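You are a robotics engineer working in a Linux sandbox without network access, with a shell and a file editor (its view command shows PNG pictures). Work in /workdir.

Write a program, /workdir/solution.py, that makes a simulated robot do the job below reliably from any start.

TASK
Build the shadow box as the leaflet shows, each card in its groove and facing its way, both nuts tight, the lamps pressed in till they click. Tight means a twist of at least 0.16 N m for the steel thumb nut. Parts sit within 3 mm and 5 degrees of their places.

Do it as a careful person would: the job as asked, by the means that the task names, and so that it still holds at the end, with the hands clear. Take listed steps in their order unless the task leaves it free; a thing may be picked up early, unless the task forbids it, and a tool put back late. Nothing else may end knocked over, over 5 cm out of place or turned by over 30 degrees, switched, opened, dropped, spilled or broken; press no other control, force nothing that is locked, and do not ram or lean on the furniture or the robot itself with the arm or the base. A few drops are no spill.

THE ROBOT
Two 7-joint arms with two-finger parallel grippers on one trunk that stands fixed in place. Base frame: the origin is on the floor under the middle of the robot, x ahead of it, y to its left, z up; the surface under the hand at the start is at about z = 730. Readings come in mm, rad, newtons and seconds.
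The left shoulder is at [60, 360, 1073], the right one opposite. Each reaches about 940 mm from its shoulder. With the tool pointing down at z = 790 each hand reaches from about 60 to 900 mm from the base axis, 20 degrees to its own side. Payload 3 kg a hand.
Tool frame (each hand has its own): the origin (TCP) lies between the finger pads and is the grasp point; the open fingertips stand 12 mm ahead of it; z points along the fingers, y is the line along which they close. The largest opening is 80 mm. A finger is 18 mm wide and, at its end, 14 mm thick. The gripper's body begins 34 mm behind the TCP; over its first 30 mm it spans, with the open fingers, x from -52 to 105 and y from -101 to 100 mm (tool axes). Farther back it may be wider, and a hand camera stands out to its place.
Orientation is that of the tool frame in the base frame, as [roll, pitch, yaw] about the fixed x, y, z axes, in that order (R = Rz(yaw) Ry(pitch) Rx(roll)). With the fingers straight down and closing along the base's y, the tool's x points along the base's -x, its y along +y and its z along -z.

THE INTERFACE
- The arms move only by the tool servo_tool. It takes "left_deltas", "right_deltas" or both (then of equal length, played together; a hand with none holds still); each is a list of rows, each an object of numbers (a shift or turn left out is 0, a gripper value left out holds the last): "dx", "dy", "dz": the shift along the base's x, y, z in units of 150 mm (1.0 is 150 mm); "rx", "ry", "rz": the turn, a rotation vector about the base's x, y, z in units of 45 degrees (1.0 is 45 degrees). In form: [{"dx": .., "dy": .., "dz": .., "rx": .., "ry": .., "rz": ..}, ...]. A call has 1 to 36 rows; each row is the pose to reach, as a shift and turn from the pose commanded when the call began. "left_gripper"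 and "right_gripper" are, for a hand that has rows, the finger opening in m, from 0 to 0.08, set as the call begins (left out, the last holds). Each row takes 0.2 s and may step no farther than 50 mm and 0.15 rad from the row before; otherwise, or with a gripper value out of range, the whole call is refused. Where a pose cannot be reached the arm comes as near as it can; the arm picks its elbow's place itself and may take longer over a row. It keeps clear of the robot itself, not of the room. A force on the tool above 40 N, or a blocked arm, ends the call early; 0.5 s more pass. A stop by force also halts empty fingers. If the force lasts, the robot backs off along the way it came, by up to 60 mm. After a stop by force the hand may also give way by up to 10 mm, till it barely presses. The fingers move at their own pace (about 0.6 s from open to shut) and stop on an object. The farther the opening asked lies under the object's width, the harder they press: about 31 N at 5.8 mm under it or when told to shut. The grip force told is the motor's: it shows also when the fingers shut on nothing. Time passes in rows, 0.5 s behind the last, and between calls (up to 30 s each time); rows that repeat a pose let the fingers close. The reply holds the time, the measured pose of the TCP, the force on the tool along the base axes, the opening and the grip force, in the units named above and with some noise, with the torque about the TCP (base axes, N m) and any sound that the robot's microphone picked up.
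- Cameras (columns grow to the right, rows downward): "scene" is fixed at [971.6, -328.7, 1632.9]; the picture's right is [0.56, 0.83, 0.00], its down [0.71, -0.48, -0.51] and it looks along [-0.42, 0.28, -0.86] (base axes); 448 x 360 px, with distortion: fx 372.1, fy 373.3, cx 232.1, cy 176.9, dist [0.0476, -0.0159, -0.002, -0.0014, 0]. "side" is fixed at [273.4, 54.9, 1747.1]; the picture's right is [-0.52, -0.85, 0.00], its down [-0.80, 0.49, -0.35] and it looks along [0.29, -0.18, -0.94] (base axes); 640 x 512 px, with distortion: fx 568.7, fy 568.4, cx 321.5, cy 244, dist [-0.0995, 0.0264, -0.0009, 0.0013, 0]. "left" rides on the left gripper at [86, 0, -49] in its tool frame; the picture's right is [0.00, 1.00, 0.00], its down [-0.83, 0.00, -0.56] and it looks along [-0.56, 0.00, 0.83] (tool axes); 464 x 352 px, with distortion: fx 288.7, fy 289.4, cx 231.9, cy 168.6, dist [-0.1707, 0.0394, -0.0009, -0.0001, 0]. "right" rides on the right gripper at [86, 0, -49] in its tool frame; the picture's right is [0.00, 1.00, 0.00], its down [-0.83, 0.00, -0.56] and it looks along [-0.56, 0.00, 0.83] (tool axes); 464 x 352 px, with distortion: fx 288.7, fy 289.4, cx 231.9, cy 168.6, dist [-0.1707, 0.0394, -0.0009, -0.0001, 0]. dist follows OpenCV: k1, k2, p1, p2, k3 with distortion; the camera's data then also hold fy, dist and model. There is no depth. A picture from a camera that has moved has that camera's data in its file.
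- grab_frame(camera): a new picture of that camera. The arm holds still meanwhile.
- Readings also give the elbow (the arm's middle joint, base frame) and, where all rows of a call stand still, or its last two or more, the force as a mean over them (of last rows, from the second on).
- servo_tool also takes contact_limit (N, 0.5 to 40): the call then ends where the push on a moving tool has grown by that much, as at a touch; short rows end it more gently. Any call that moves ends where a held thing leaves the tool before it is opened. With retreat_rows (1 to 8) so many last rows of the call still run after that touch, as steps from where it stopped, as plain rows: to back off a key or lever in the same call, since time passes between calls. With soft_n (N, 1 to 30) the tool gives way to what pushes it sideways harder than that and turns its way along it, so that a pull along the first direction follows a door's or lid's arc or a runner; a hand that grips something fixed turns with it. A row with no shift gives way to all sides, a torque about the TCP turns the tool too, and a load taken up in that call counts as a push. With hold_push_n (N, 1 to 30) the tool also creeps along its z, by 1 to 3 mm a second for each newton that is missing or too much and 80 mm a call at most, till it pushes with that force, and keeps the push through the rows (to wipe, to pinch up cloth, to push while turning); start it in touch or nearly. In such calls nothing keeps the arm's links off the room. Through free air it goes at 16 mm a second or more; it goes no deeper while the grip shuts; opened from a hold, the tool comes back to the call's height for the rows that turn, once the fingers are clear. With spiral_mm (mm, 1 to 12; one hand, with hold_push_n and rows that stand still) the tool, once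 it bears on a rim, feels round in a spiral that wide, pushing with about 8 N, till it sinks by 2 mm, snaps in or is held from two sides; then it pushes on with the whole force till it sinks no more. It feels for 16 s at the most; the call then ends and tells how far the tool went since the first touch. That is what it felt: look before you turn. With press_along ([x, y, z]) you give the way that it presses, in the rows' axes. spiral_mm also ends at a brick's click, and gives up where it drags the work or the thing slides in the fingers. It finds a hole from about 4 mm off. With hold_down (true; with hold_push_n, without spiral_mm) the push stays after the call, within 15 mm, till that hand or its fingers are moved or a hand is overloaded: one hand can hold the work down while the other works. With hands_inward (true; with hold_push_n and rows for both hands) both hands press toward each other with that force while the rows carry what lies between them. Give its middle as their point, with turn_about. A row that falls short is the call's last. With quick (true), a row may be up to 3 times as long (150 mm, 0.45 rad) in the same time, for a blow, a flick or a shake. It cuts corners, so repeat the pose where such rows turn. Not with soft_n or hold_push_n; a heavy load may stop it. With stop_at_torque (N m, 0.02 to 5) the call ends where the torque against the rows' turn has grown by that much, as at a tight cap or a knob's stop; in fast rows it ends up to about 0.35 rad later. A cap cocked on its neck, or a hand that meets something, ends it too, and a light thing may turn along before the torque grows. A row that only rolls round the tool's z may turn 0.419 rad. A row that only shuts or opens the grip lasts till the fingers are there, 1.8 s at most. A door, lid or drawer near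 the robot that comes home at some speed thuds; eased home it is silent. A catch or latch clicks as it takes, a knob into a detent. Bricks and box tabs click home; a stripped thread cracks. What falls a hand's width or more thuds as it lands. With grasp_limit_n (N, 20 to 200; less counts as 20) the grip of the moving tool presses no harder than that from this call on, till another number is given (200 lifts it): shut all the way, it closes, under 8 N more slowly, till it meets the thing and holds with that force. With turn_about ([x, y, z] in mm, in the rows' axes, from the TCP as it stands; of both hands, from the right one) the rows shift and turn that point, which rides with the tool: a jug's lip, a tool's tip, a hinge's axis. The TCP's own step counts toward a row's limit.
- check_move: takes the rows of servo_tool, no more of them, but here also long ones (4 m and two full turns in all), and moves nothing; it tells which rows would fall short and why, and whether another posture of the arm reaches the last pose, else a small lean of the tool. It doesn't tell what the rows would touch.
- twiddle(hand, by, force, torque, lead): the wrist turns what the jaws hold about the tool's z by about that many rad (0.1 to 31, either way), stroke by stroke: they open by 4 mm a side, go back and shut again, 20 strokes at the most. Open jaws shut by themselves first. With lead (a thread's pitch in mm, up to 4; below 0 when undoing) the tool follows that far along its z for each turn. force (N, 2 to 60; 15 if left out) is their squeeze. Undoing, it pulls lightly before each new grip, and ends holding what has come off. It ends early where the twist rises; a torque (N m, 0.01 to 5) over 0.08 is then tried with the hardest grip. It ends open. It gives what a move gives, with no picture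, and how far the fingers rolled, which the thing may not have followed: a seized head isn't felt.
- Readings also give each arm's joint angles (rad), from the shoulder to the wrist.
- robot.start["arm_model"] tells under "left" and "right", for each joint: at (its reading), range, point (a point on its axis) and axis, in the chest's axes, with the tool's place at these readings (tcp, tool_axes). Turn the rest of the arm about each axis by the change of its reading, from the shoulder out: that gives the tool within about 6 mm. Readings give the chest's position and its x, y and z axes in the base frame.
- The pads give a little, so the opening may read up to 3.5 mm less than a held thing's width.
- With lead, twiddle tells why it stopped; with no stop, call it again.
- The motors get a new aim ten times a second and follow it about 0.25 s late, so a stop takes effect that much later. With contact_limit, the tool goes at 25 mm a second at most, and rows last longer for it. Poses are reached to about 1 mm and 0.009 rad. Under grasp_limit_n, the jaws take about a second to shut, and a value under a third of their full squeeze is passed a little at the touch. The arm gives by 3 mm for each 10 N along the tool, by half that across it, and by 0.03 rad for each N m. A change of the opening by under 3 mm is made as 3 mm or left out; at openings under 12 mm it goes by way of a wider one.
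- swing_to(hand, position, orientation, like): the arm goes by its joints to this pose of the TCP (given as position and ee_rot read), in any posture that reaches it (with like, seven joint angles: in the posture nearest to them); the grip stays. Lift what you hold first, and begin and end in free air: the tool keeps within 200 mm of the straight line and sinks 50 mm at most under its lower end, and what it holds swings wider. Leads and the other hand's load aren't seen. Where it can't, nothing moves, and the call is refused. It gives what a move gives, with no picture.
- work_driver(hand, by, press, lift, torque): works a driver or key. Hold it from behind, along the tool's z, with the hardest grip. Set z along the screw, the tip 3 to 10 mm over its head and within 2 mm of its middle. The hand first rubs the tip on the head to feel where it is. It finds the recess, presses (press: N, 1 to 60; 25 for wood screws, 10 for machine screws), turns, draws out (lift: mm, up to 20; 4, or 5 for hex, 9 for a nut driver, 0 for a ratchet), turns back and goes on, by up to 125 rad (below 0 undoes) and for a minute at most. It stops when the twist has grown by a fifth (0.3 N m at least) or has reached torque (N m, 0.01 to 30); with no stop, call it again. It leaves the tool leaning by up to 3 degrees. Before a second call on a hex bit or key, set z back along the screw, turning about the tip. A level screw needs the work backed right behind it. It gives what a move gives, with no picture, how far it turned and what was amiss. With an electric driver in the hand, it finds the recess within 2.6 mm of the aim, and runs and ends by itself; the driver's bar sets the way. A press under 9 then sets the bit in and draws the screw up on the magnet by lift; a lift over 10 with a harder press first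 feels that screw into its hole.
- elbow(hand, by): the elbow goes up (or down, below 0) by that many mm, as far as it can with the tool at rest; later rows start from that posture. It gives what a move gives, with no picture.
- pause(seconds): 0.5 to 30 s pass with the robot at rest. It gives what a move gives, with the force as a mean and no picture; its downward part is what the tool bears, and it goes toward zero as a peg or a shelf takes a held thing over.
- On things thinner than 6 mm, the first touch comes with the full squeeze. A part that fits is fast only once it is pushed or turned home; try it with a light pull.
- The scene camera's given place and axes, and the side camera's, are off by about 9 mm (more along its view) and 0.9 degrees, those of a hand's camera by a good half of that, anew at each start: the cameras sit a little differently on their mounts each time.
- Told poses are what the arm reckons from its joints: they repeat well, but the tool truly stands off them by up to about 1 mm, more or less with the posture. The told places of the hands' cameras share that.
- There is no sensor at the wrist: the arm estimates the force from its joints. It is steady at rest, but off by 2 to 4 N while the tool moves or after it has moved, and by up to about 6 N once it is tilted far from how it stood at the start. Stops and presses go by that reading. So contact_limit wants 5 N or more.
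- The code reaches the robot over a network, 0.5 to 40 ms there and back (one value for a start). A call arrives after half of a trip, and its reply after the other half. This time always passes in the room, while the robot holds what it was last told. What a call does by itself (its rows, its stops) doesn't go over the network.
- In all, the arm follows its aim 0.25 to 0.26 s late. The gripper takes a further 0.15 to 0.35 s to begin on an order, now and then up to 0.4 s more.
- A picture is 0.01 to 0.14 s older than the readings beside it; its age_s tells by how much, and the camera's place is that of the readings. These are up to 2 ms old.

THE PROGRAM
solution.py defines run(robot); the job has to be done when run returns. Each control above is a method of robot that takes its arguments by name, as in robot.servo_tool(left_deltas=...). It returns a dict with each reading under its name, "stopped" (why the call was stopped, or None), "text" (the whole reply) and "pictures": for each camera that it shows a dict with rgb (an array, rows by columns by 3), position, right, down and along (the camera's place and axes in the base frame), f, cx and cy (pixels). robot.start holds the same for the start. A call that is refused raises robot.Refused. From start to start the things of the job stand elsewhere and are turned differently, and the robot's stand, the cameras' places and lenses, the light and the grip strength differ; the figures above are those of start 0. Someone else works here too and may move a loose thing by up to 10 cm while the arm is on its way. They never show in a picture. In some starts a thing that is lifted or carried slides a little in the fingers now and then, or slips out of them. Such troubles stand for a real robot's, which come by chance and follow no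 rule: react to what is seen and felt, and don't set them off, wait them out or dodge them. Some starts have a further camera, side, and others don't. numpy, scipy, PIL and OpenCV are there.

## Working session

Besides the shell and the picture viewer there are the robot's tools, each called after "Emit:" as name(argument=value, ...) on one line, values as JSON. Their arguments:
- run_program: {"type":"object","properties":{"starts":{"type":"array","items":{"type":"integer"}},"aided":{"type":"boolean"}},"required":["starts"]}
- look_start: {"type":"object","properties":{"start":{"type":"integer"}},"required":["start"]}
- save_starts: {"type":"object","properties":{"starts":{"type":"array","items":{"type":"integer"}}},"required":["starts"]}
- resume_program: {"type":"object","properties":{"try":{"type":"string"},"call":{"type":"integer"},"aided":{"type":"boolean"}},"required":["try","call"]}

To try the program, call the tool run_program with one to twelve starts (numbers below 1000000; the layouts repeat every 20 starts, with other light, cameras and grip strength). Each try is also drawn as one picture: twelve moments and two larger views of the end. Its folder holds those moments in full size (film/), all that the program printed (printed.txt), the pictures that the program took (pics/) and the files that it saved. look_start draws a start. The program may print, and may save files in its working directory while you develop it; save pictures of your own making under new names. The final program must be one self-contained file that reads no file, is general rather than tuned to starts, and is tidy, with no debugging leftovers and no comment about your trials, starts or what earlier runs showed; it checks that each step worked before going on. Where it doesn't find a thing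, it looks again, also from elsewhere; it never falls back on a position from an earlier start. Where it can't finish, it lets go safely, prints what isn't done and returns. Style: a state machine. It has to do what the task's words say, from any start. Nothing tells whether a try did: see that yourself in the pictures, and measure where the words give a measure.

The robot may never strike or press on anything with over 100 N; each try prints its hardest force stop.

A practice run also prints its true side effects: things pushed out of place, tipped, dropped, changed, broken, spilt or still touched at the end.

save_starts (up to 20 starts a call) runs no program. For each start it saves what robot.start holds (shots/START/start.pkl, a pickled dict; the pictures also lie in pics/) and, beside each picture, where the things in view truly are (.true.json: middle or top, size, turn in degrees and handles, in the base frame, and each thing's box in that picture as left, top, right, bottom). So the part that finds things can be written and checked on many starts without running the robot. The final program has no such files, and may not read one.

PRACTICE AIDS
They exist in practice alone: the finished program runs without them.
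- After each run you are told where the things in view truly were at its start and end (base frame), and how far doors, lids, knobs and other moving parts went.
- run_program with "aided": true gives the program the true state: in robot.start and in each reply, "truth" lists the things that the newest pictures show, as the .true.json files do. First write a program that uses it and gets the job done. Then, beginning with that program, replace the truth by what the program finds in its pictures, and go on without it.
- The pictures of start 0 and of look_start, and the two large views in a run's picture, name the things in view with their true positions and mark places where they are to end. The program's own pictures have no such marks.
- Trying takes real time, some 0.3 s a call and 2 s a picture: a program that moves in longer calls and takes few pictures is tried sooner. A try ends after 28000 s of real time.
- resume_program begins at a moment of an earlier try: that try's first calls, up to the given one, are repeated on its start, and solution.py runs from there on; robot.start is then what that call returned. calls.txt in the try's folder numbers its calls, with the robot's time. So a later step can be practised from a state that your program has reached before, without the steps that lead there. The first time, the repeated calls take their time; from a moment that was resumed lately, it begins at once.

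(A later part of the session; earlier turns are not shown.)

Emit:
run_program(starts=[272,273,274,275,276,277,278,279,280,281,282,283])

```text
start 272: the program ran to its end; ended at 950 s after 366 calls; force stops 0; side effects: none; picture: runs/037_start272/film.png
truly, at the start (base frame, mm): clear pane middle [575.0, 210.0, 789.0], turned -90.0 degrees; white scene card middle [467.0, 210.0, 789.0], turned -90.0 degrees; red scene card middle [395.0, 210.0, 789.0], turned -90.0 degrees; green scene card middle [611.0, 210.0, 789.0], turned -90.0 degrees; teal scene card middle [503.0, 210.0, 789.0], turned -90.0 degrees; grey scene card middle [431.0, 210.0, 789.0], turned -90.0 degrees; gold scene card middle [539.0, 210.0, 789.0], turned -90.0 degrees; blue scene card middle [647.0, 210.0, 789.0], turned -90.0 degrees; shadow box lid middle [598.0, -220.0, 751.0], turned -90.0 degrees; steel thumb nut middle [492.0, -226.0, 745.0], turned -96.0 degrees; push-in lamp middle [374.0, -91.0, 750.0], turned 138.0 degrees; steel thumb nut middle [428.0, -143.0, 745.0], turned 111.0 degrees; push-in lamp middle [369.0, -35.0, 750.0], turned -170.0 degrees; shadow box case middle [538.0, -5.0, 803.0], turned -90.0 degrees; shadow box leaflet middle [806.0, -5.0, 872.0], turned -90.0 degrees; shadow box project board middle [627.0, -5.0, 749.0], turned -90.0 degrees
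truly, at the end (base frame, mm): clear pane middle [476.0, -4.0, 799.0], turned -90.0 degrees; white scene card middle [490.0, -4.0, 799.0], turned -90.0 degrees; red scene card middle [504.0, -4.0, 799.0], turned -90.0 degrees; green scene card middle [518.0, -4.0, 799.0], turned -90.0 degrees; teal scene card middle [532.0, -5.0, 799.0], turned -90.0 degrees; grey scene card middle [546.0, -4.0, 799.0], turned -90.0 degrees; gold scene card middle [560.0, -5.0, 799.0], turned -90.0 degrees; blue scene card middle [574.0, -5.0, 799.0], turned -90.0 degrees; shadow box lid middle [539.0, -4.0, 862.0], turned -90.0 degrees; steel thumb nut middle [538.0, 72.0, 862.0], turned -130.0 degrees; push-in lamp middle [594.0, 30.0, 856.0], turned -72.0 degrees; steel thumb nut middle [538.0, -81.0, 862.0], turned 77.0 degrees; push-in lamp middle [594.0, -40.0, 856.0], turned -74.0 degrees; folded green t-shirt middle [518.0, -518.0, 744.0], turned -91.0 degrees; gift tray middle [517.0, -495.0, 742.0], turned -90.0 degrees; red peg stamp middle [704.0, -521.0, 758.0], turned -90.0 degrees
The blue card is in place.
The gold card is in place.
The grey card is in place.
The teal card is in place.
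The green card is in place.
The red card is in place.
The white card is in place.
The pane is in place.
The lid is in place.
The right nut is in place.
The left nut is in place.
The left lamp is in place.
The right lamp is in place.
The shadow box is built.

start 273: the program ran to its end; ended at 1042 s after 415 calls; force stops 0; side effects: none; picture: runs/037_start273/film.png
truly, at the start (base frame, mm): clear pane middle [575.0, 210.0, 789.0], turned -90.0 degrees; white scene card middle [467.0, 210.0, 789.0], turned -90.0 degrees; red scene card middle [395.0, 210.0, 789.0], turned -90.0 degrees; green scene card middle [611.0, 210.0, 789.0], turned -90.0 degrees; teal scene card middle [503.0, 210.0, 789.0], turned -90.0 degrees; grey scene card middle [431.0, 210.0, 789.0], turned -90.0 degrees; gold scene card middle [539.0, 210.0, 789.0], turned -90.0 degrees; blue scene card middle [647.0, 210.0, 789.0], turned -90.0 degrees; shadow box lid middle [598.0, -220.0, 751.0], turned -90.0 degrees; steel thumb nut middle [372.0, -208.0, 745.0], turned -16.0 degrees; push-in lamp middle [464.0, -231.0, 750.0], turned -105.0 degrees; steel thumb nut middle [671.0, 90.0, 745.0], turned 172.0 degrees; push-in lamp middle [643.0, -62.0, 750.0], turned 71.0 degrees; shadow box case middle [538.0, -5.0, 803.0], turned -90.0 degrees; shadow box project board middle [627.0, -5.0, 749.0], turned -90.0 degrees
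truly, at the end (base frame, mm): clear pane middle [475.0, -5.0, 799.0], turned -91.0 degrees; white scene card middle [489.0, -4.0, 799.0], turned -91.0 degrees; red scene card middle [503.0, -4.0, 799.0], turned -91.0 degrees; green scene card middle [517.0, -5.0, 799.0], turned -91.0 degrees; teal scene card middle [531.0, -5.0, 799.0], turned -91.0 degrees; grey scene card middle [545.0, -5.0, 799.0], turned -91.0 degrees; gold scene card middle [559.0, -5.0, 799.0], turned -91.0 degrees; blue scene card middle [573.0, -6.0, 799.0], turned -91.0 degrees; shadow box lid middle [539.0, -6.0, 862.0], turned -91.0 degrees; steel thumb nut middle [538.0, 72.0, 862.0], turned -78.0 degrees; push-in lamp middle [594.0, 28.0, 856.0], turned -78.0 degrees; steel thumb nut middle [536.0, -81.0, 862.0], turned 179.0 degrees; push-in lamp middle [593.0, -42.0, 856.0], turned -10.0 degrees; folded green t-shirt middle [518.0, -518.0, 744.0], turned -91.0 degrees; gift tray middle [517.0, -495.0, 742.0], turned -90.0 degrees; red peg stamp middle [704.0, -521.0, 758.0], turned -90.0 degrees
The blue card is in place.
The gold card is in place.
The grey card is in place.
The teal card is in place.
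The green card is in place.
The red card is in place.
The white card is in place.
The pane is in place.
The lid is in place.
The right nut is in place.
The left nut is in place.
The left lamp is in place.
The right lamp is in place.
The shadow box is built.

start 274: the program ran to its end; ended at 957 s after 376 calls; force stops 0; side effects: none; picture: runs/037_start274/film.png
truly, at the start (base frame, mm): clear pane middle [525.0, 160.0, 789.0], turned -90.0 degrees; white scene card middle [417.0, 160.0, 789.0], turned -90.0 degrees; red scene card middle [345.0, 160.0, 789.0], turned -90.0 degrees; green scene card middle [561.0, 160.0, 789.0], turned -90.0 degrees; teal scene card middle [453.0, 160.0, 789.0], turned -90.0 degrees; grey scene card middle [381.0, 160.0, 789.0], turned -90.0 degrees; gold scene card middle [489.0, 160.0, 789.0], turned -90.0 degrees; blue scene card middle [597.0, 160.0, 789.0], turned -90.0 degrees; shadow box lid middle [545.0, -298.0, 751.0], turned 91.0 degrees; steel thumb nut middle [429.0, -190.0, 745.0], turned 1.0 degrees; push-in lamp middle [386.0, -112.0, 750.0], turned 61.0 degrees; steel thumb nut middle [319.0, -90.0, 745.0], turned 160.0 degrees; push-in lamp middle [443.0, -349.0, 750.0], turned 97.0 degrees; orange peg stamp middle [654.0, -412.0, 758.0], turned -90.0 degrees; green peg stamp middle [654.0, -465.0, 758.0], turned -90.0 degrees; purple peg stamp middle [654.0, -518.0, 758.0], turned -90.0 degrees
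truly, at the end (base frame, mm): clear pane middle [426.0, -55.0, 799.0], turned -90.0 degrees; white scene card middle [439.0, -54.0, 799.0], turned -90.0 degrees; red scene card middle [453.0, -55.0, 799.0], turned -90.0 degrees; green scene card middle [467.0, -54.0, 799.0], turned -90.0 degrees; teal scene card middle [481.0, -55.0, 799.0], turned -90.0 degrees; grey scene card middle [495.0, -55.0, 799.0], turned -90.0 degrees; gold scene card middle [509.0, -55.0, 799.0], turned -90.0 degrees; blue scene card middle [523.0, -55.0, 799.0], turned -90.0 degrees; shadow box lid middle [488.0, -56.0, 862.0], turned -90.0 degrees; steel thumb nut middle [488.0, 22.0, 862.0], turned 73.0 degrees; push-in lamp middle [543.0, -21.0, 856.0], turned -55.0 degrees; steel thumb nut middle [487.0, -131.0, 862.0], turned 164.0 degrees; push-in lamp middle [543.0, -91.0, 856.0], turned -75.0 degrees; folded green t-shirt middle [467.0, -568.0, 744.0], turned -91.0 degrees; gift tray middle [467.0, -545.0, 742.0], turned -90.0 degrees; purple peg stamp middle [654.0, -518.0, 758.0], turned -90.0 degrees
The blue card is in place.
The gold card is in place.
The grey card is in place.
The teal card is in place.
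The green card is in place.
The red card is in place.
The white card is in place.
The pane is in place.
The lid is in place.
The right nut is in place.
The left nut is in place.
The left lamp is in place.
The right lamp is in place.
The shadow box is built.

start 275: the program ran to its end; ended at 1112 s after 443 calls; force stops 0; side effects: none; picture: runs/037_start275/film.png
truly, at the start (base frame, mm): clear pane middle [625.0, 310.0, 789.0], turned -90.0 degrees; white scene card middle [517.0, 310.0, 789.0], turned -90.0 degrees; red scene card middle [445.0, 310.0, 789.0], turned -90.0 degrees; green scene card middle [661.0, 310.0, 789.0], turned -90.0 degrees; teal scene card middle [553.0, 310.0, 789.0], turned -90.0 degrees; grey scene card middle [481.0, 310.0, 789.0], turned -90.0 degrees; gold scene card middle [589.0, 310.0, 789.0], turned -90.0 degrees; blue scene card middle [697.0, 310.0, 789.0], turned -90.0 degrees; shadow box lid middle [648.0, -120.0, 751.0], turned -90.0 degrees; steel thumb nut middle [423.0, -33.0, 745.0], turned -179.0 degrees; push-in lamp middle [543.0, -172.0, 750.0], turned 168.0 degrees; steel thumb nut middle [695.0, 64.0, 745.0], turned 31.0 degrees; push-in lamp middle [423.0, 99.0, 750.0], turned -112.0 degrees; shadow box case middle [588.0, 95.0, 803.0], turned -90.0 degrees; orange peg stamp middle [754.0, -262.0, 758.0], turned -90.0 degrees; shadow box leaflet middle [856.0, 95.0, 872.0], turned -90.0 degrees
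truly, at the end (base frame, mm): clear pane middle [526.0, 95.0, 799.0], turned -90.0 degrees; white scene card middle [539.0, 95.0, 799.0], turned -90.0 degrees; red scene card middle [553.0, 97.0, 799.0], turned -90.0 degrees; green scene card middle [567.0, 96.0, 799.0], turned -90.0 degrees; teal scene card middle [581.0, 96.0, 799.0], turned -90.0 degrees; grey scene card middle [595.0, 95.0, 799.0], turned -90.0 degrees; gold scene card middle [609.0, 96.0, 799.0], turned -90.0 degrees; blue scene card middle [624.0, 95.0, 799.0], turned -90.0 degrees; shadow box lid middle [589.0, 95.0, 862.0], turned -90.0 degrees; steel thumb nut middle [587.0, 19.0, 862.0], turned 156.0 degrees; push-in lamp middle [645.0, 130.0, 856.0], turned -71.0 degrees; steel thumb nut middle [588.0, 172.0, 862.0], turned 92.0 degrees; push-in lamp middle [644.0, 60.0, 856.0], turned -51.0 degrees; folded green t-shirt middle [568.0, -418.0, 744.0], turned -91.0 degrees; gift tray middle [567.0, -395.0, 742.0], turned -90.0 degrees
The blue card is in place.
The gold card is in place.
The grey card is in place.
The teal card is in place.
The green card is in place.
The red card is in place.
The white card is in place.
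The pane is in place.
The lid is in place.
The right nut is in place.
The left nut is in place.
The left lamp is in place.
The right lamp is in place.
The shadow box is built.

start 276: the program ran to its end; ended at 1053 s after 414 calls; force stops 0; side effects: none; picture: runs/037_start276/film.png
truly, at the start (base frame, mm): clear pane middle [525.0, 160.0, 789.0], turned -90.0 degrees; white scene card middle [417.0, 160.0, 789.0], turned -90.0 degrees; red scene card middle [345.0, 160.0, 789.0], turned -90.0 degrees; green scene card middle [561.0, 160.0, 789.0], turned -90.0 degrees; teal scene card middle [453.0, 160.0, 789.0], turned -90.0 degrees; grey scene card middle [381.0, 160.0, 789.0], turned -90.0 degrees; gold scene card middle [489.0, 160.0, 789.0], turned -90.0 degrees; blue scene card middle [597.0, 160.0, 789.0], turned -90.0 degrees; shadow box lid middle [548.0, -270.0, 751.0], turned -90.0 degrees; steel thumb nut middle [357.0, -19.0, 745.0], turned -137.0 degrees; push-in lamp middle [398.0, -319.0, 750.0], turned 147.0 degrees; steel thumb nut middle [623.0, -113.0, 745.0], turned 49.0 degrees; push-in lamp middle [330.0, -85.0, 750.0], turned 52.0 degrees; shadow box leaflet middle [756.0, -55.0, 872.0], turned -90.0 degrees; shadow box case middle [488.0, -55.0, 803.0], turned -90.0 degrees; shadow box project board middle [577.0, -55.0, 749.0], turned -90.0 degrees
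truly, at the end (base frame, mm): clear pane middle [425.0, -54.0, 799.0], turned -90.0 degrees; white scene card middle [439.0, -55.0, 799.0], turned -90.0 degrees; red scene card middle [453.0, -54.0, 799.0], turned -90.0 degrees; green scene card middle [467.0, -54.0, 799.0], turned -90.0 degrees; teal scene card middle [481.0, -54.0, 799.0], turned -90.0 degrees; grey scene card middle [495.0, -54.0, 799.0], turned -90.0 degrees; gold scene card middle [510.0, -54.0, 799.0], turned -90.0 degrees; blue scene card middle [523.0, -54.0, 799.0], turned -90.0 degrees; shadow box lid middle [489.0, -56.0, 862.0], turned -90.0 degrees; steel thumb nut middle [487.0, -131.0, 862.0], turned -83.0 degrees; push-in lamp middle [544.0, -91.0, 856.0], turned -74.0 degrees; steel thumb nut middle [488.0, 22.0, 862.0], turned 2.0 degrees; push-in lamp middle [544.0, -21.0, 856.0], turned -67.0 degrees; folded green t-shirt middle [468.0, -568.0, 744.0], turned -91.0 degrees; gift tray middle [467.0, -545.0, 742.0], turned -90.0 degrees; purple peg stamp middle [654.0, -518.0, 758.0], turned -90.0 degrees
The blue card is in place.
The gold card is in place.
The grey card is in place.
The teal card is in place.
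The green card is in place.
The red card is in place.
The white card is in place.
The pane is in place.
The lid is in place.
The right nut is in place.
The left nut is in place.
The left lamp is in place.
The right lamp is in place.
The shadow box is built.

start 277: the program ran to its end; ended at 1076 s after 436 calls; force stops 0; side effects: none; picture: runs/037_start277/film.png
truly, at the start (base frame, mm): clear pane middle [525.0, 210.0, 789.0], turned -90.0 degrees; white scene card middle [417.0, 210.0, 789.0], turned -90.0 degrees; red scene card middle [345.0, 210.0, 789.0], turned -90.0 degrees; green scene card middle [561.0, 210.0, 789.0], turned -90.0 degrees; teal scene card middle [453.0, 210.0, 789.0], turned -90.0 degrees; grey scene card middle [381.0, 210.0, 789.0], turned -90.0 degrees; gold scene card middle [489.0, 210.0, 789.0], turned -90.0 degrees; blue scene card middle [597.0, 210.0, 789.0], turned -90.0 degrees; shadow box lid middle [487.0, -242.0, 751.0], turned -171.0 degrees; steel thumb nut middle [371.0, -86.0, 745.0], turned -143.0 degrees; push-in lamp middle [321.0, -223.0, 750.0], turned 161.0 degrees; steel thumb nut middle [628.0, -47.0, 745.0], turned -179.0 degrees; push-in lamp middle [316.0, -70.0, 750.0], turned 130.0 degrees; shadow box case middle [488.0, -5.0, 803.0], turned -90.0 degrees; shadow box leaflet middle [756.0, -5.0, 872.0], turned -90.0 degrees; shadow box project board middle [577.0, -5.0, 749.0], turned -90.0 degrees
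truly, at the end (base frame, mm): clear pane middle [425.0, -5.0, 799.0], turned -90.0 degrees; white scene card middle [439.0, -4.0, 799.0], turned -90.0 degrees; red scene card middle [453.0, -4.0, 799.0], turned -90.0 degrees; green scene card middle [468.0, -4.0, 799.0], turned -90.0 degrees; teal scene card middle [481.0, -4.0, 799.0], turned -90.0 degrees; grey scene card middle [496.0, -5.0, 799.0], turned -90.0 degrees; gold scene card middle [510.0, -4.0, 799.0], turned -90.0 degrees; blue scene card middle [524.0, -4.0, 799.0], turned -90.0 degrees; shadow box lid middle [489.0, -5.0, 862.0], turned -90.0 degrees; steel thumb nut middle [488.0, 72.0, 862.0], turned 4.0 degrees; push-in lamp middle [544.0, -40.0, 856.0], turned -66.0 degrees; steel thumb nut middle [487.0, -81.0, 862.0], turned 122.0 degrees; push-in lamp middle [544.0, 30.0, 856.0], turned -75.0 degrees; folded green t-shirt middle [468.0, -518.0, 744.0], turned -91.0 degrees; gift tray middle [467.0, -495.0, 742.0], turned -90.0 degrees; red peg stamp middle [654.0, -521.0, 758.0], turned -90.0 degrees
The blue card is in place.
The gold card is in place.
The grey card is in place.
The teal card is in place.
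The green card is in place.
The red card is in place.
The white card is in place.
The pane is in place.
The lid is in place.
The right nut is in place.
The left nut is in place.
The left lamp is in place.
The right lamp is in place.
The shadow box is built.

start 278: the program ran to its end; ended at 1118 s after 447 calls; force stops 0; side effects: none; picture: runs/037_start278/film.png
truly, at the start (base frame, mm): clear pane middle [525.0, 160.0, 789.0], turned -90.0 degrees; white scene card middle [417.0, 160.0, 789.0], turned -90.0 degrees; red scene card middle [345.0, 160.0, 789.0], turned -90.0 degrees; green scene card middle [561.0, 160.0, 789.0], turned -90.0 degrees; teal scene card middle [453.0, 160.0, 789.0], turned -90.0 degrees; grey scene card middle [381.0, 160.0, 789.0], turned -90.0 degrees; gold scene card middle [489.0, 160.0, 789.0], turned -90.0 degrees; blue scene card middle [597.0, 160.0, 789.0], turned -90.0 degrees; shadow box lid middle [548.0, -270.0, 751.0], turned -90.0 degrees; steel thumb nut middle [390.0, -137.0, 745.0], turned -180.0 degrees; push-in lamp middle [322.0, -71.0, 750.0], turned 2.0 degrees; steel thumb nut middle [591.0, -115.0, 745.0], turned -68.0 degrees; push-in lamp middle [348.0, -192.0, 750.0], turned -90.0 degrees; shadow box case middle [488.0, -55.0, 803.0], turned -90.0 degrees; shadow box project board middle [577.0, -55.0, 749.0], turned -90.0 degrees; shadow box leaflet middle [756.0, -55.0, 872.0], turned -90.0 degrees
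truly, at the end (base frame, mm): clear pane middle [425.0, -55.0, 799.0], turned -91.0 degrees; white scene card middle [439.0, -54.0, 799.0], turned -91.0 degrees; red scene card middle [453.0, -54.0, 799.0], turned -91.0 degrees; green scene card middle [467.0, -55.0, 799.0], turned -91.0 degrees; teal scene card middle [481.0, -55.0, 799.0], turned -91.0 degrees; grey scene card middle [495.0, -55.0, 799.0], turned -91.0 degrees; gold scene card middle [509.0, -55.0, 799.0], turned -91.0 degrees; blue scene card middle [523.0, -56.0, 799.0], turned -91.0 degrees; shadow box lid middle [488.0, -55.0, 862.0], turned -91.0 degrees; steel thumb nut middle [488.0, 22.0, 862.0], turned -77.0 degrees; push-in lamp middle [542.0, -91.0, 856.0], turned -50.0 degrees; steel thumb nut middle [486.0, -131.0, 862.0], turned 33.0 degrees; push-in lamp middle [543.0, -21.0, 856.0], turned -76.0 degrees; folded green t-shirt middle [467.0, -568.0, 744.0], turned -91.0 degrees; gift tray middle [467.0, -545.0, 742.0], turned -90.0 degrees; purple peg stamp middle [654.0, -518.0, 758.0], turned -90.0 degrees
The blue card is in place.
The gold card is in place.
The grey card is in place.
The teal card is in place.
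The green card is in place.
The red card is in place.
The white card is in place.
The pane is in place.
The lid is in place.
The right nut is in place.
The left nut is in place.
The left lamp is in place.
The right lamp is in place.
The shadow box is built.

start 279: the program ran to its end; ended at 1027 s after 418 calls; force stops 0; side effects: none; picture: runs/037_start279/film.png
truly, at the start (base frame, mm): clear pane middle [625.0, 210.0, 789.0], turned -90.0 degrees; white scene card middle [517.0, 210.0, 789.0], turned -90.0 degrees; red scene card middle [445.0, 210.0, 789.0], turned -90.0 degrees; green scene card middle [661.0, 210.0, 789.0], turned -90.0 degrees; teal scene card middle [553.0, 210.0, 789.0], turned -90.0 degrees; grey scene card middle [481.0, 210.0, 789.0], turned -90.0 degrees; gold scene card middle [589.0, 210.0, 789.0], turned -90.0 degrees; blue scene card middle [697.0, 210.0, 789.0], turned -90.0 degrees; shadow box lid middle [648.0, -220.0, 751.0], turned -90.0 degrees; steel thumb nut middle [417.0, 23.0, 745.0], turned 139.0 degrees; push-in lamp middle [447.0, -170.0, 750.0], turned -118.0 degrees; steel thumb nut middle [446.0, -290.0, 745.0], turned 123.0 degrees; push-in lamp middle [464.0, -56.0, 750.0], turned 65.0 degrees; shadow box case middle [588.0, -5.0, 803.0], turned -90.0 degrees; shadow box project board middle [677.0, -5.0, 749.0], turned -90.0 degrees; shadow box leaflet middle [856.0, -5.0, 872.0], turned -90.0 degrees
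truly, at the end (base frame, mm): clear pane middle [526.0, -5.0, 799.0], turned -90.0 degrees; white scene card middle [539.0, -5.0, 799.0], turned -90.0 degrees; red scene card middle [554.0, -5.0, 799.0], turned -90.0 degrees; green scene card middle [568.0, -5.0, 799.0], turned -90.0 degrees; teal scene card middle [582.0, -4.0, 799.0], turned -90.0 degrees; grey scene card middle [596.0, -5.0, 799.0], turned -90.0 degrees; gold scene card middle [610.0, -4.0, 799.0], turned -90.0 degrees; blue scene card middle [624.0, -4.0, 799.0], turned -90.0 degrees; shadow box lid middle [590.0, -5.0, 862.0], turned -90.0 degrees; steel thumb nut middle [588.0, -81.0, 862.0], turned 163.0 degrees; push-in lamp middle [645.0, -40.0, 856.0], turned -79.0 degrees; steel thumb nut middle [587.0, 72.0, 862.0], turned 60.0 degrees; push-in lamp middle [645.0, 30.0, 856.0], turned -64.0 degrees; folded green t-shirt middle [567.0, -518.0, 744.0], turned -91.0 degrees; gift tray middle [567.0, -495.0, 742.0], turned -90.0 degrees
The blue card is in place.
The gold card is in place.
take_card: the left arm stopped: stopped in row 3 (left hand): the held thing left the tool; the commanded pose is now the measured one
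The grey card is in place.
The teal card is in place.
The green card is in place.
The red card is in place.
The white card is in place.
The pane is in place.
The lid is in place.
The right nut is in place.
The left nut is in place.
The left lamp is in place.
The right lamp is in place.
The shadow box is built.

start 280: the program ran to its end; ended at 1006 s after 401 calls; force stops 0; side effects: none; picture: runs/037_start280/film.png
truly, at the start (base frame, mm): clear pane middle [675.0, 160.0, 789.0], turned -90.0 degrees; white scene card middle [567.0, 160.0, 789.0], turned -90.0 degrees; red scene card middle [495.0, 160.0, 789.0], turned -90.0 degrees; green scene card middle [711.0, 160.0, 789.0], turned -90.0 degrees; teal scene card middle [603.0, 160.0, 789.0], turned -90.0 degrees; grey scene card middle [531.0, 160.0, 789.0], turned -90.0 degrees; gold scene card middle [639.0, 160.0, 789.0], turned -90.0 degrees; blue scene card middle [747.0, 160.0, 789.0], turned -90.0 degrees; shadow box lid middle [668.0, -305.0, 751.0], turned 5.0 degrees; steel thumb nut middle [508.0, -328.0, 745.0], turned -26.0 degrees; push-in lamp middle [747.0, -115.0, 750.0], turned 135.0 degrees; steel thumb nut middle [499.0, -65.0, 745.0], turned -123.0 degrees; push-in lamp middle [472.0, -270.0, 750.0], turned -122.0 degrees; shadow box case middle [638.0, -55.0, 803.0], turned -90.0 degrees; shadow box project board middle [727.0, -55.0, 749.0], turned -90.0 degrees
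truly, at the end (base frame, mm): clear pane middle [576.0, -55.0, 799.0], turned -90.0 degrees; white scene card middle [589.0, -54.0, 799.0], turned -90.0 degrees; red scene card middle [603.0, -54.0, 799.0], turned -90.0 degrees; green scene card middle [617.0, -55.0, 799.0], turned -90.0 degrees; teal scene card middle [632.0, -55.0, 799.0], turned -90.0 degrees; grey scene card middle [645.0, -54.0, 799.0], turned -90.0 degrees; gold scene card middle [660.0, -55.0, 799.0], turned -90.0 degrees; blue scene card middle [673.0, -54.0, 799.0], turned -90.0 degrees; shadow box lid middle [638.0, -54.0, 862.0], turned -90.0 degrees; steel thumb nut middle [637.0, 22.0, 862.0], turned 55.0 degrees; push-in lamp middle [693.0, -89.0, 856.0], turned 76.0 degrees; steel thumb nut middle [638.0, -131.0, 862.0], turned -89.0 degrees; push-in lamp middle [693.0, -19.0, 856.0], turned -64.0 degrees; folded green t-shirt middle [618.0, -568.0, 744.0], turned -91.0 degrees; gift tray middle [617.0, -545.0, 742.0], turned -90.0 degrees
The blue card is in place.
The gold card is in place.
The grey card is in place.
The teal card is in place.
The green card is in place.
The red card is in place.
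The white card is in place.
The pane is in place.
The lid is in place.
The right nut is in place.
The left nut is in place.
The left lamp is in place.
The right lamp is in place.
The shadow box is built.

start 281: the program ran to its end; ended at 1022 s after 393 calls; force stops 1, the hardest at 40 N; side effects: none; picture: runs/037_start281/film.png
truly, at the start (base frame, mm): clear pane middle [525.0, 160.0, 789.0], turned -90.0 degrees; white scene card middle [417.0, 160.0, 789.0], turned -90.0 degrees; red scene card middle [345.0, 160.0, 789.0], turned -90.0 degrees; green scene card middle [561.0, 160.0, 789.0], turned -90.0 degrees; teal scene card middle [453.0, 160.0, 789.0], turned -90.0 degrees; grey scene card middle [381.0, 160.0, 789.0], turned -90.0 degrees; gold scene card middle [489.0, 160.0, 789.0], turned -90.0 degrees; blue scene card middle [597.0, 160.0, 789.0], turned -90.0 degrees; shadow box lid middle [548.0, -270.0, 751.0], turned -90.0 degrees; steel thumb nut middle [324.0, -285.0, 745.0], turned -98.0 degrees; push-in lamp middle [369.0, -158.0, 750.0], turned -9.0 degrees; steel thumb nut middle [379.0, -59.0, 745.0], turned 3.0 degrees; push-in lamp middle [367.0, -302.0, 750.0], turned -24.0 degrees; orange peg stamp middle [654.0, -412.0, 758.0], turned -90.0 degrees; green peg stamp middle [654.0, -465.0, 758.0], turned -90.0 degrees; shadow box leaflet middle [756.0, -55.0, 872.0], turned -90.0 degrees
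truly, at the end (base frame, mm): clear pane middle [425.0, -55.0, 799.0], turned -90.0 degrees; white scene card middle [439.0, -55.0, 799.0], turned -90.0 degrees; red scene card middle [453.0, -54.0, 799.0], turned -90.0 degrees; green scene card middle [467.0, -55.0, 799.0], turned -90.0 degrees; teal scene card middle [481.0, -55.0, 799.0], turned -90.0 degrees; grey scene card middle [495.0, -55.0, 799.0], turned -90.0 degrees; gold scene card middle [510.0, -55.0, 799.0], turned -90.0 degrees; blue scene card middle [524.0, -55.0, 799.0], turned -90.0 degrees; shadow box lid middle [488.0, -54.0, 862.0], turned -89.0 degrees; steel thumb nut middle [488.0, -131.0, 862.0], turned -4.0 degrees; push-in lamp middle [543.0, -18.0, 856.0], turned -42.0 degrees; steel thumb nut middle [487.0, 22.0, 862.0], turned 100.0 degrees; push-in lamp middle [543.0, -88.0, 856.0], turned -55.0 degrees; folded green t-shirt middle [468.0, -568.0, 744.0], turned -91.0 degrees; gift tray middle [467.0, -545.0, 742.0], turned -90.0 degrees; purple peg stamp middle [654.0, -518.0, 758.0], turned -90.0 degrees
The blue card is in place.
The gold card is in place.
The grey card is in place.
The teal card is in place.
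The green card is in place.
The red card is in place.
The white card is in place.
The pane is in place.
The lid is in place.
take_part: the nut is not where it was
The right nut is in place.
The left nut is in place.
The left lamp is in place.
The right lamp is in place.
The shadow box is built.

start 282: the program ran to its end; ended at 991 s after 373 calls; force stops 0; side effects: none; picture: runs/037_start282/film.png
truly, at the start (base frame, mm): clear pane middle [475.0, 210.0, 789.0], turned -90.0 degrees; white scene card middle [367.0, 210.0, 789.0], turned -90.0 degrees; red scene card middle [295.0, 210.0, 789.0], turned -90.0 degrees; green scene card middle [511.0, 210.0, 789.0], turned -90.0 degrees; teal scene card middle [403.0, 210.0, 789.0], turned -90.0 degrees; grey scene card middle [331.0, 210.0, 789.0], turned -90.0 degrees; gold scene card middle [439.0, 210.0, 789.0], turned -90.0 degrees; blue scene card middle [547.0, 210.0, 789.0], turned -90.0 degrees; shadow box lid middle [498.0, -220.0, 751.0], turned -90.0 degrees; steel thumb nut middle [274.0, -210.0, 745.0], turned 167.0 degrees; push-in lamp middle [283.0, -290.0, 750.0], turned -139.0 degrees; steel thumb nut middle [268.0, 63.0, 745.0], turned 30.0 degrees; push-in lamp middle [355.0, -266.0, 750.0], turned 134.0 degrees; shadow box case middle [438.0, -5.0, 803.0], turned -90.0 degrees; orange peg stamp middle [604.0, -362.0, 758.0], turned -90.0 degrees; shadow box leaflet middle [706.0, -5.0, 872.0], turned -90.0 degrees
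truly, at the end (base frame, mm): clear pane middle [375.0, -4.0, 799.0], turned -91.0 degrees; white scene card middle [389.0, -4.0, 799.0], turned -91.0 degrees; red scene card middle [403.0, -5.0, 799.0], turned -91.0 degrees; green scene card middle [417.0, -5.0, 799.0], turned -91.0 degrees; teal scene card middle [431.0, -5.0, 799.0], turned -91.0 degrees; grey scene card middle [445.0, -5.0, 799.0], turned -91.0 degrees; gold scene card middle [459.0, -5.0, 799.0], turned -91.0 degrees; blue scene card middle [473.0, -4.0, 799.0], turned -91.0 degrees; shadow box lid middle [437.0, -5.0, 862.0], turned -91.0 degrees; steel thumb nut middle [436.0, -81.0, 862.0], turned -96.0 degrees; push-in lamp middle [492.0, -41.0, 856.0], turned -79.0 degrees; steel thumb nut middle [438.0, 72.0, 862.0], turned -41.0 degrees; push-in lamp middle [493.0, 29.0, 856.0], turned -65.0 degrees; folded green t-shirt middle [418.0, -518.0, 744.0], turned -91.0 degrees; gift tray middle [417.0, -495.0, 742.0], turned -90.0 degrees; red peg stamp middle [604.0, -521.0, 758.0], turned -90.0 degrees
The blue card is in place.
The gold card is in place.
The grey card is in place.
The teal card is in place.
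The green card is in place.
The red card is in place.
The white card is in place.
The pane is in place.
The lid is in place.
The right nut is in place.
The left nut is in place.
The left lamp is in place.
The right lamp is in place.
The shadow box is built.

start 283: the program ran to its end; ended at 1200 s after 541 calls; force stops 0; side effects: none; picture: runs/037_start283/film.png
truly, at the start (base frame, mm): clear pane middle [575.0, 160.0, 789.0], turned -90.0 degrees; white scene card middle [467.0, 160.0, 789.0], turned -90.0 degrees; red scene card middle [395.0, 160.0, 789.0], turned -90.0 degrees; green scene card middle [611.0, 160.0, 789.0], turned -90.0 degrees; teal scene card middle [503.0, 160.0, 789.0], turned -90.0 degrees; grey scene card middle [431.0, 160.0, 789.0], turned -90.0 degrees; gold scene card middle [539.0, 160.0, 789.0], turned -90.0 degrees; blue scene card middle [647.0, 160.0, 789.0], turned -90.0 degrees; shadow box lid middle [598.0, -270.0, 751.0], turned -90.0 degrees; steel thumb nut middle [369.0, -213.0, 745.0], turned 142.0 degrees; push-in lamp middle [485.0, -299.0, 750.0], turned -15.0 degrees; steel thumb nut middle [379.0, -99.0, 745.0], turned -11.0 degrees; push-in lamp middle [471.0, -336.0, 750.0], turned 100.0 degrees; shadow box case middle [538.0, -55.0, 803.0], turned -90.0 degrees; orange peg stamp middle [704.0, -412.0, 758.0], turned -90.0 degrees; gift tray middle [517.0, -545.0, 742.0], turned -90.0 degrees
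truly, at the end (base frame, mm): clear pane middle [475.0, -55.0, 799.0], turned -90.0 degrees; white scene card middle [490.0, -54.0, 799.0], turned -90.0 degrees; red scene card middle [503.0, -55.0, 799.0], turned -90.0 degrees; green scene card middle [518.0, -55.0, 799.0], turned -90.0 degrees; teal scene card middle [532.0, -54.0, 799.0], turned -90.0 degrees; grey scene card middle [545.0, -55.0, 799.0], turned -90.0 degrees; gold scene card middle [560.0, -55.0, 799.0], turned -90.0 degrees; blue scene card middle [574.0, -55.0, 799.0], turned -90.0 degrees; shadow box lid middle [538.0, -55.0, 862.0], turned -90.0 degrees; steel thumb nut middle [538.0, -131.0, 862.0], turned 118.0 degrees; push-in lamp middle [593.0, -90.0, 856.0], turned -71.0 degrees; steel thumb nut middle [537.0, 22.0, 862.0], turned 25.0 degrees; push-in lamp middle [593.0, -20.0, 856.0], turned -74.0 degrees; folded green t-shirt middle [518.0, -568.0, 744.0], turned -91.0 degrees; gift tray middle [517.0, -545.0, 742.0], turned -90.0 degrees; purple peg stamp middle [704.0, -518.0, 758.0], turned -90.0 degrees
take_card: the right arm stopped: stopped in row 3 (right hand): the held thing left the tool; the commanded pose is now the measured one
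The blue card is in place.
The gold card is in place.
take_card: the left arm stopped: stopped in row 3 (left hand): the held thing left the tool; the commanded pose is now the measured one
The grey card is in place.
The teal card is in place.
The green card is in place.
take_card: the left arm stopped: stopped in row 3 (left hand): the held thing left the tool; the commanded pose is now the measured one
The red card is in place.
The white card is in place.
The pane is in place.
The lid is in place.
The right nut is in place.
The left nut is in place.
The left lamp is in place.
The right lamp is in place.
The shadow box is built.
```

```bash
cd /workdir; ls runs/037_start281; grep -n -i -E "limit|40 N" runs/037_start281/calls.txt | head; sed -n 225,275p runs/037_start281/calls.txt | cut -c1-220
```

```text
calls.txt
film
film.png
pics
printed.txt
solution.py
225 348.1 s servo_tool
226 348.1 s grab_frame
227 349.3 s servo_tool
228 350.4 s servo_tool
229 352.9 s servo_tool
230 355.4 s servo_tool
231 357.1 s servo_tool
232 358.1 s servo_tool
233 360.4 s servo_tool
234 363.9 s servo_tool
235 365.0 s servo_tool
236 365.8 s servo_tool
237 368.9 s servo_tool
238 368.9 s grab_frame
239 371.7 s servo_tool
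240 371.8 s grab_frame
241 378.5 s servo_tool
242 380.2 s servo_tool
243 382.0 s servo_tool
244 383.1 s servo_tool
245 385.2 s servo_tool
246 390.4 s servo_tool
247 394.3 s servo_tool
248 396.7 s servo_tool
249 398.2 s servo_tool
250 399.6 s servo_tool
251 402.2 s servo_tool
252 402.2 s grab_frame
253 407.2 s servo_tool
254 408.9 s servo_tool
255 415.5 s servo_tool
256 416.8 s servo_tool
257 420.0 s servo_tool
258 420.0 s grab_frame
259 422.0 s servo_tool
260 422.0 s grab_frame
261 425.4 s servo_tool
262 425.4 s grab_frame
263 427.6 s servo_tool
264 427.6 s grab_frame
265 429.4 s servo_tool
266 429.4 s grab_frame
267 434.3 s servo_tool
268 434.3 s grab_frame
269 438.0 s servo_tool
270 439.8 s servo_tool
271 441.5 s servo_tool
272 442.6 s servo_tool
273 444.0 s servo_tool
274 448.6 s servo_tool
275 450.9 s servo_tool
```

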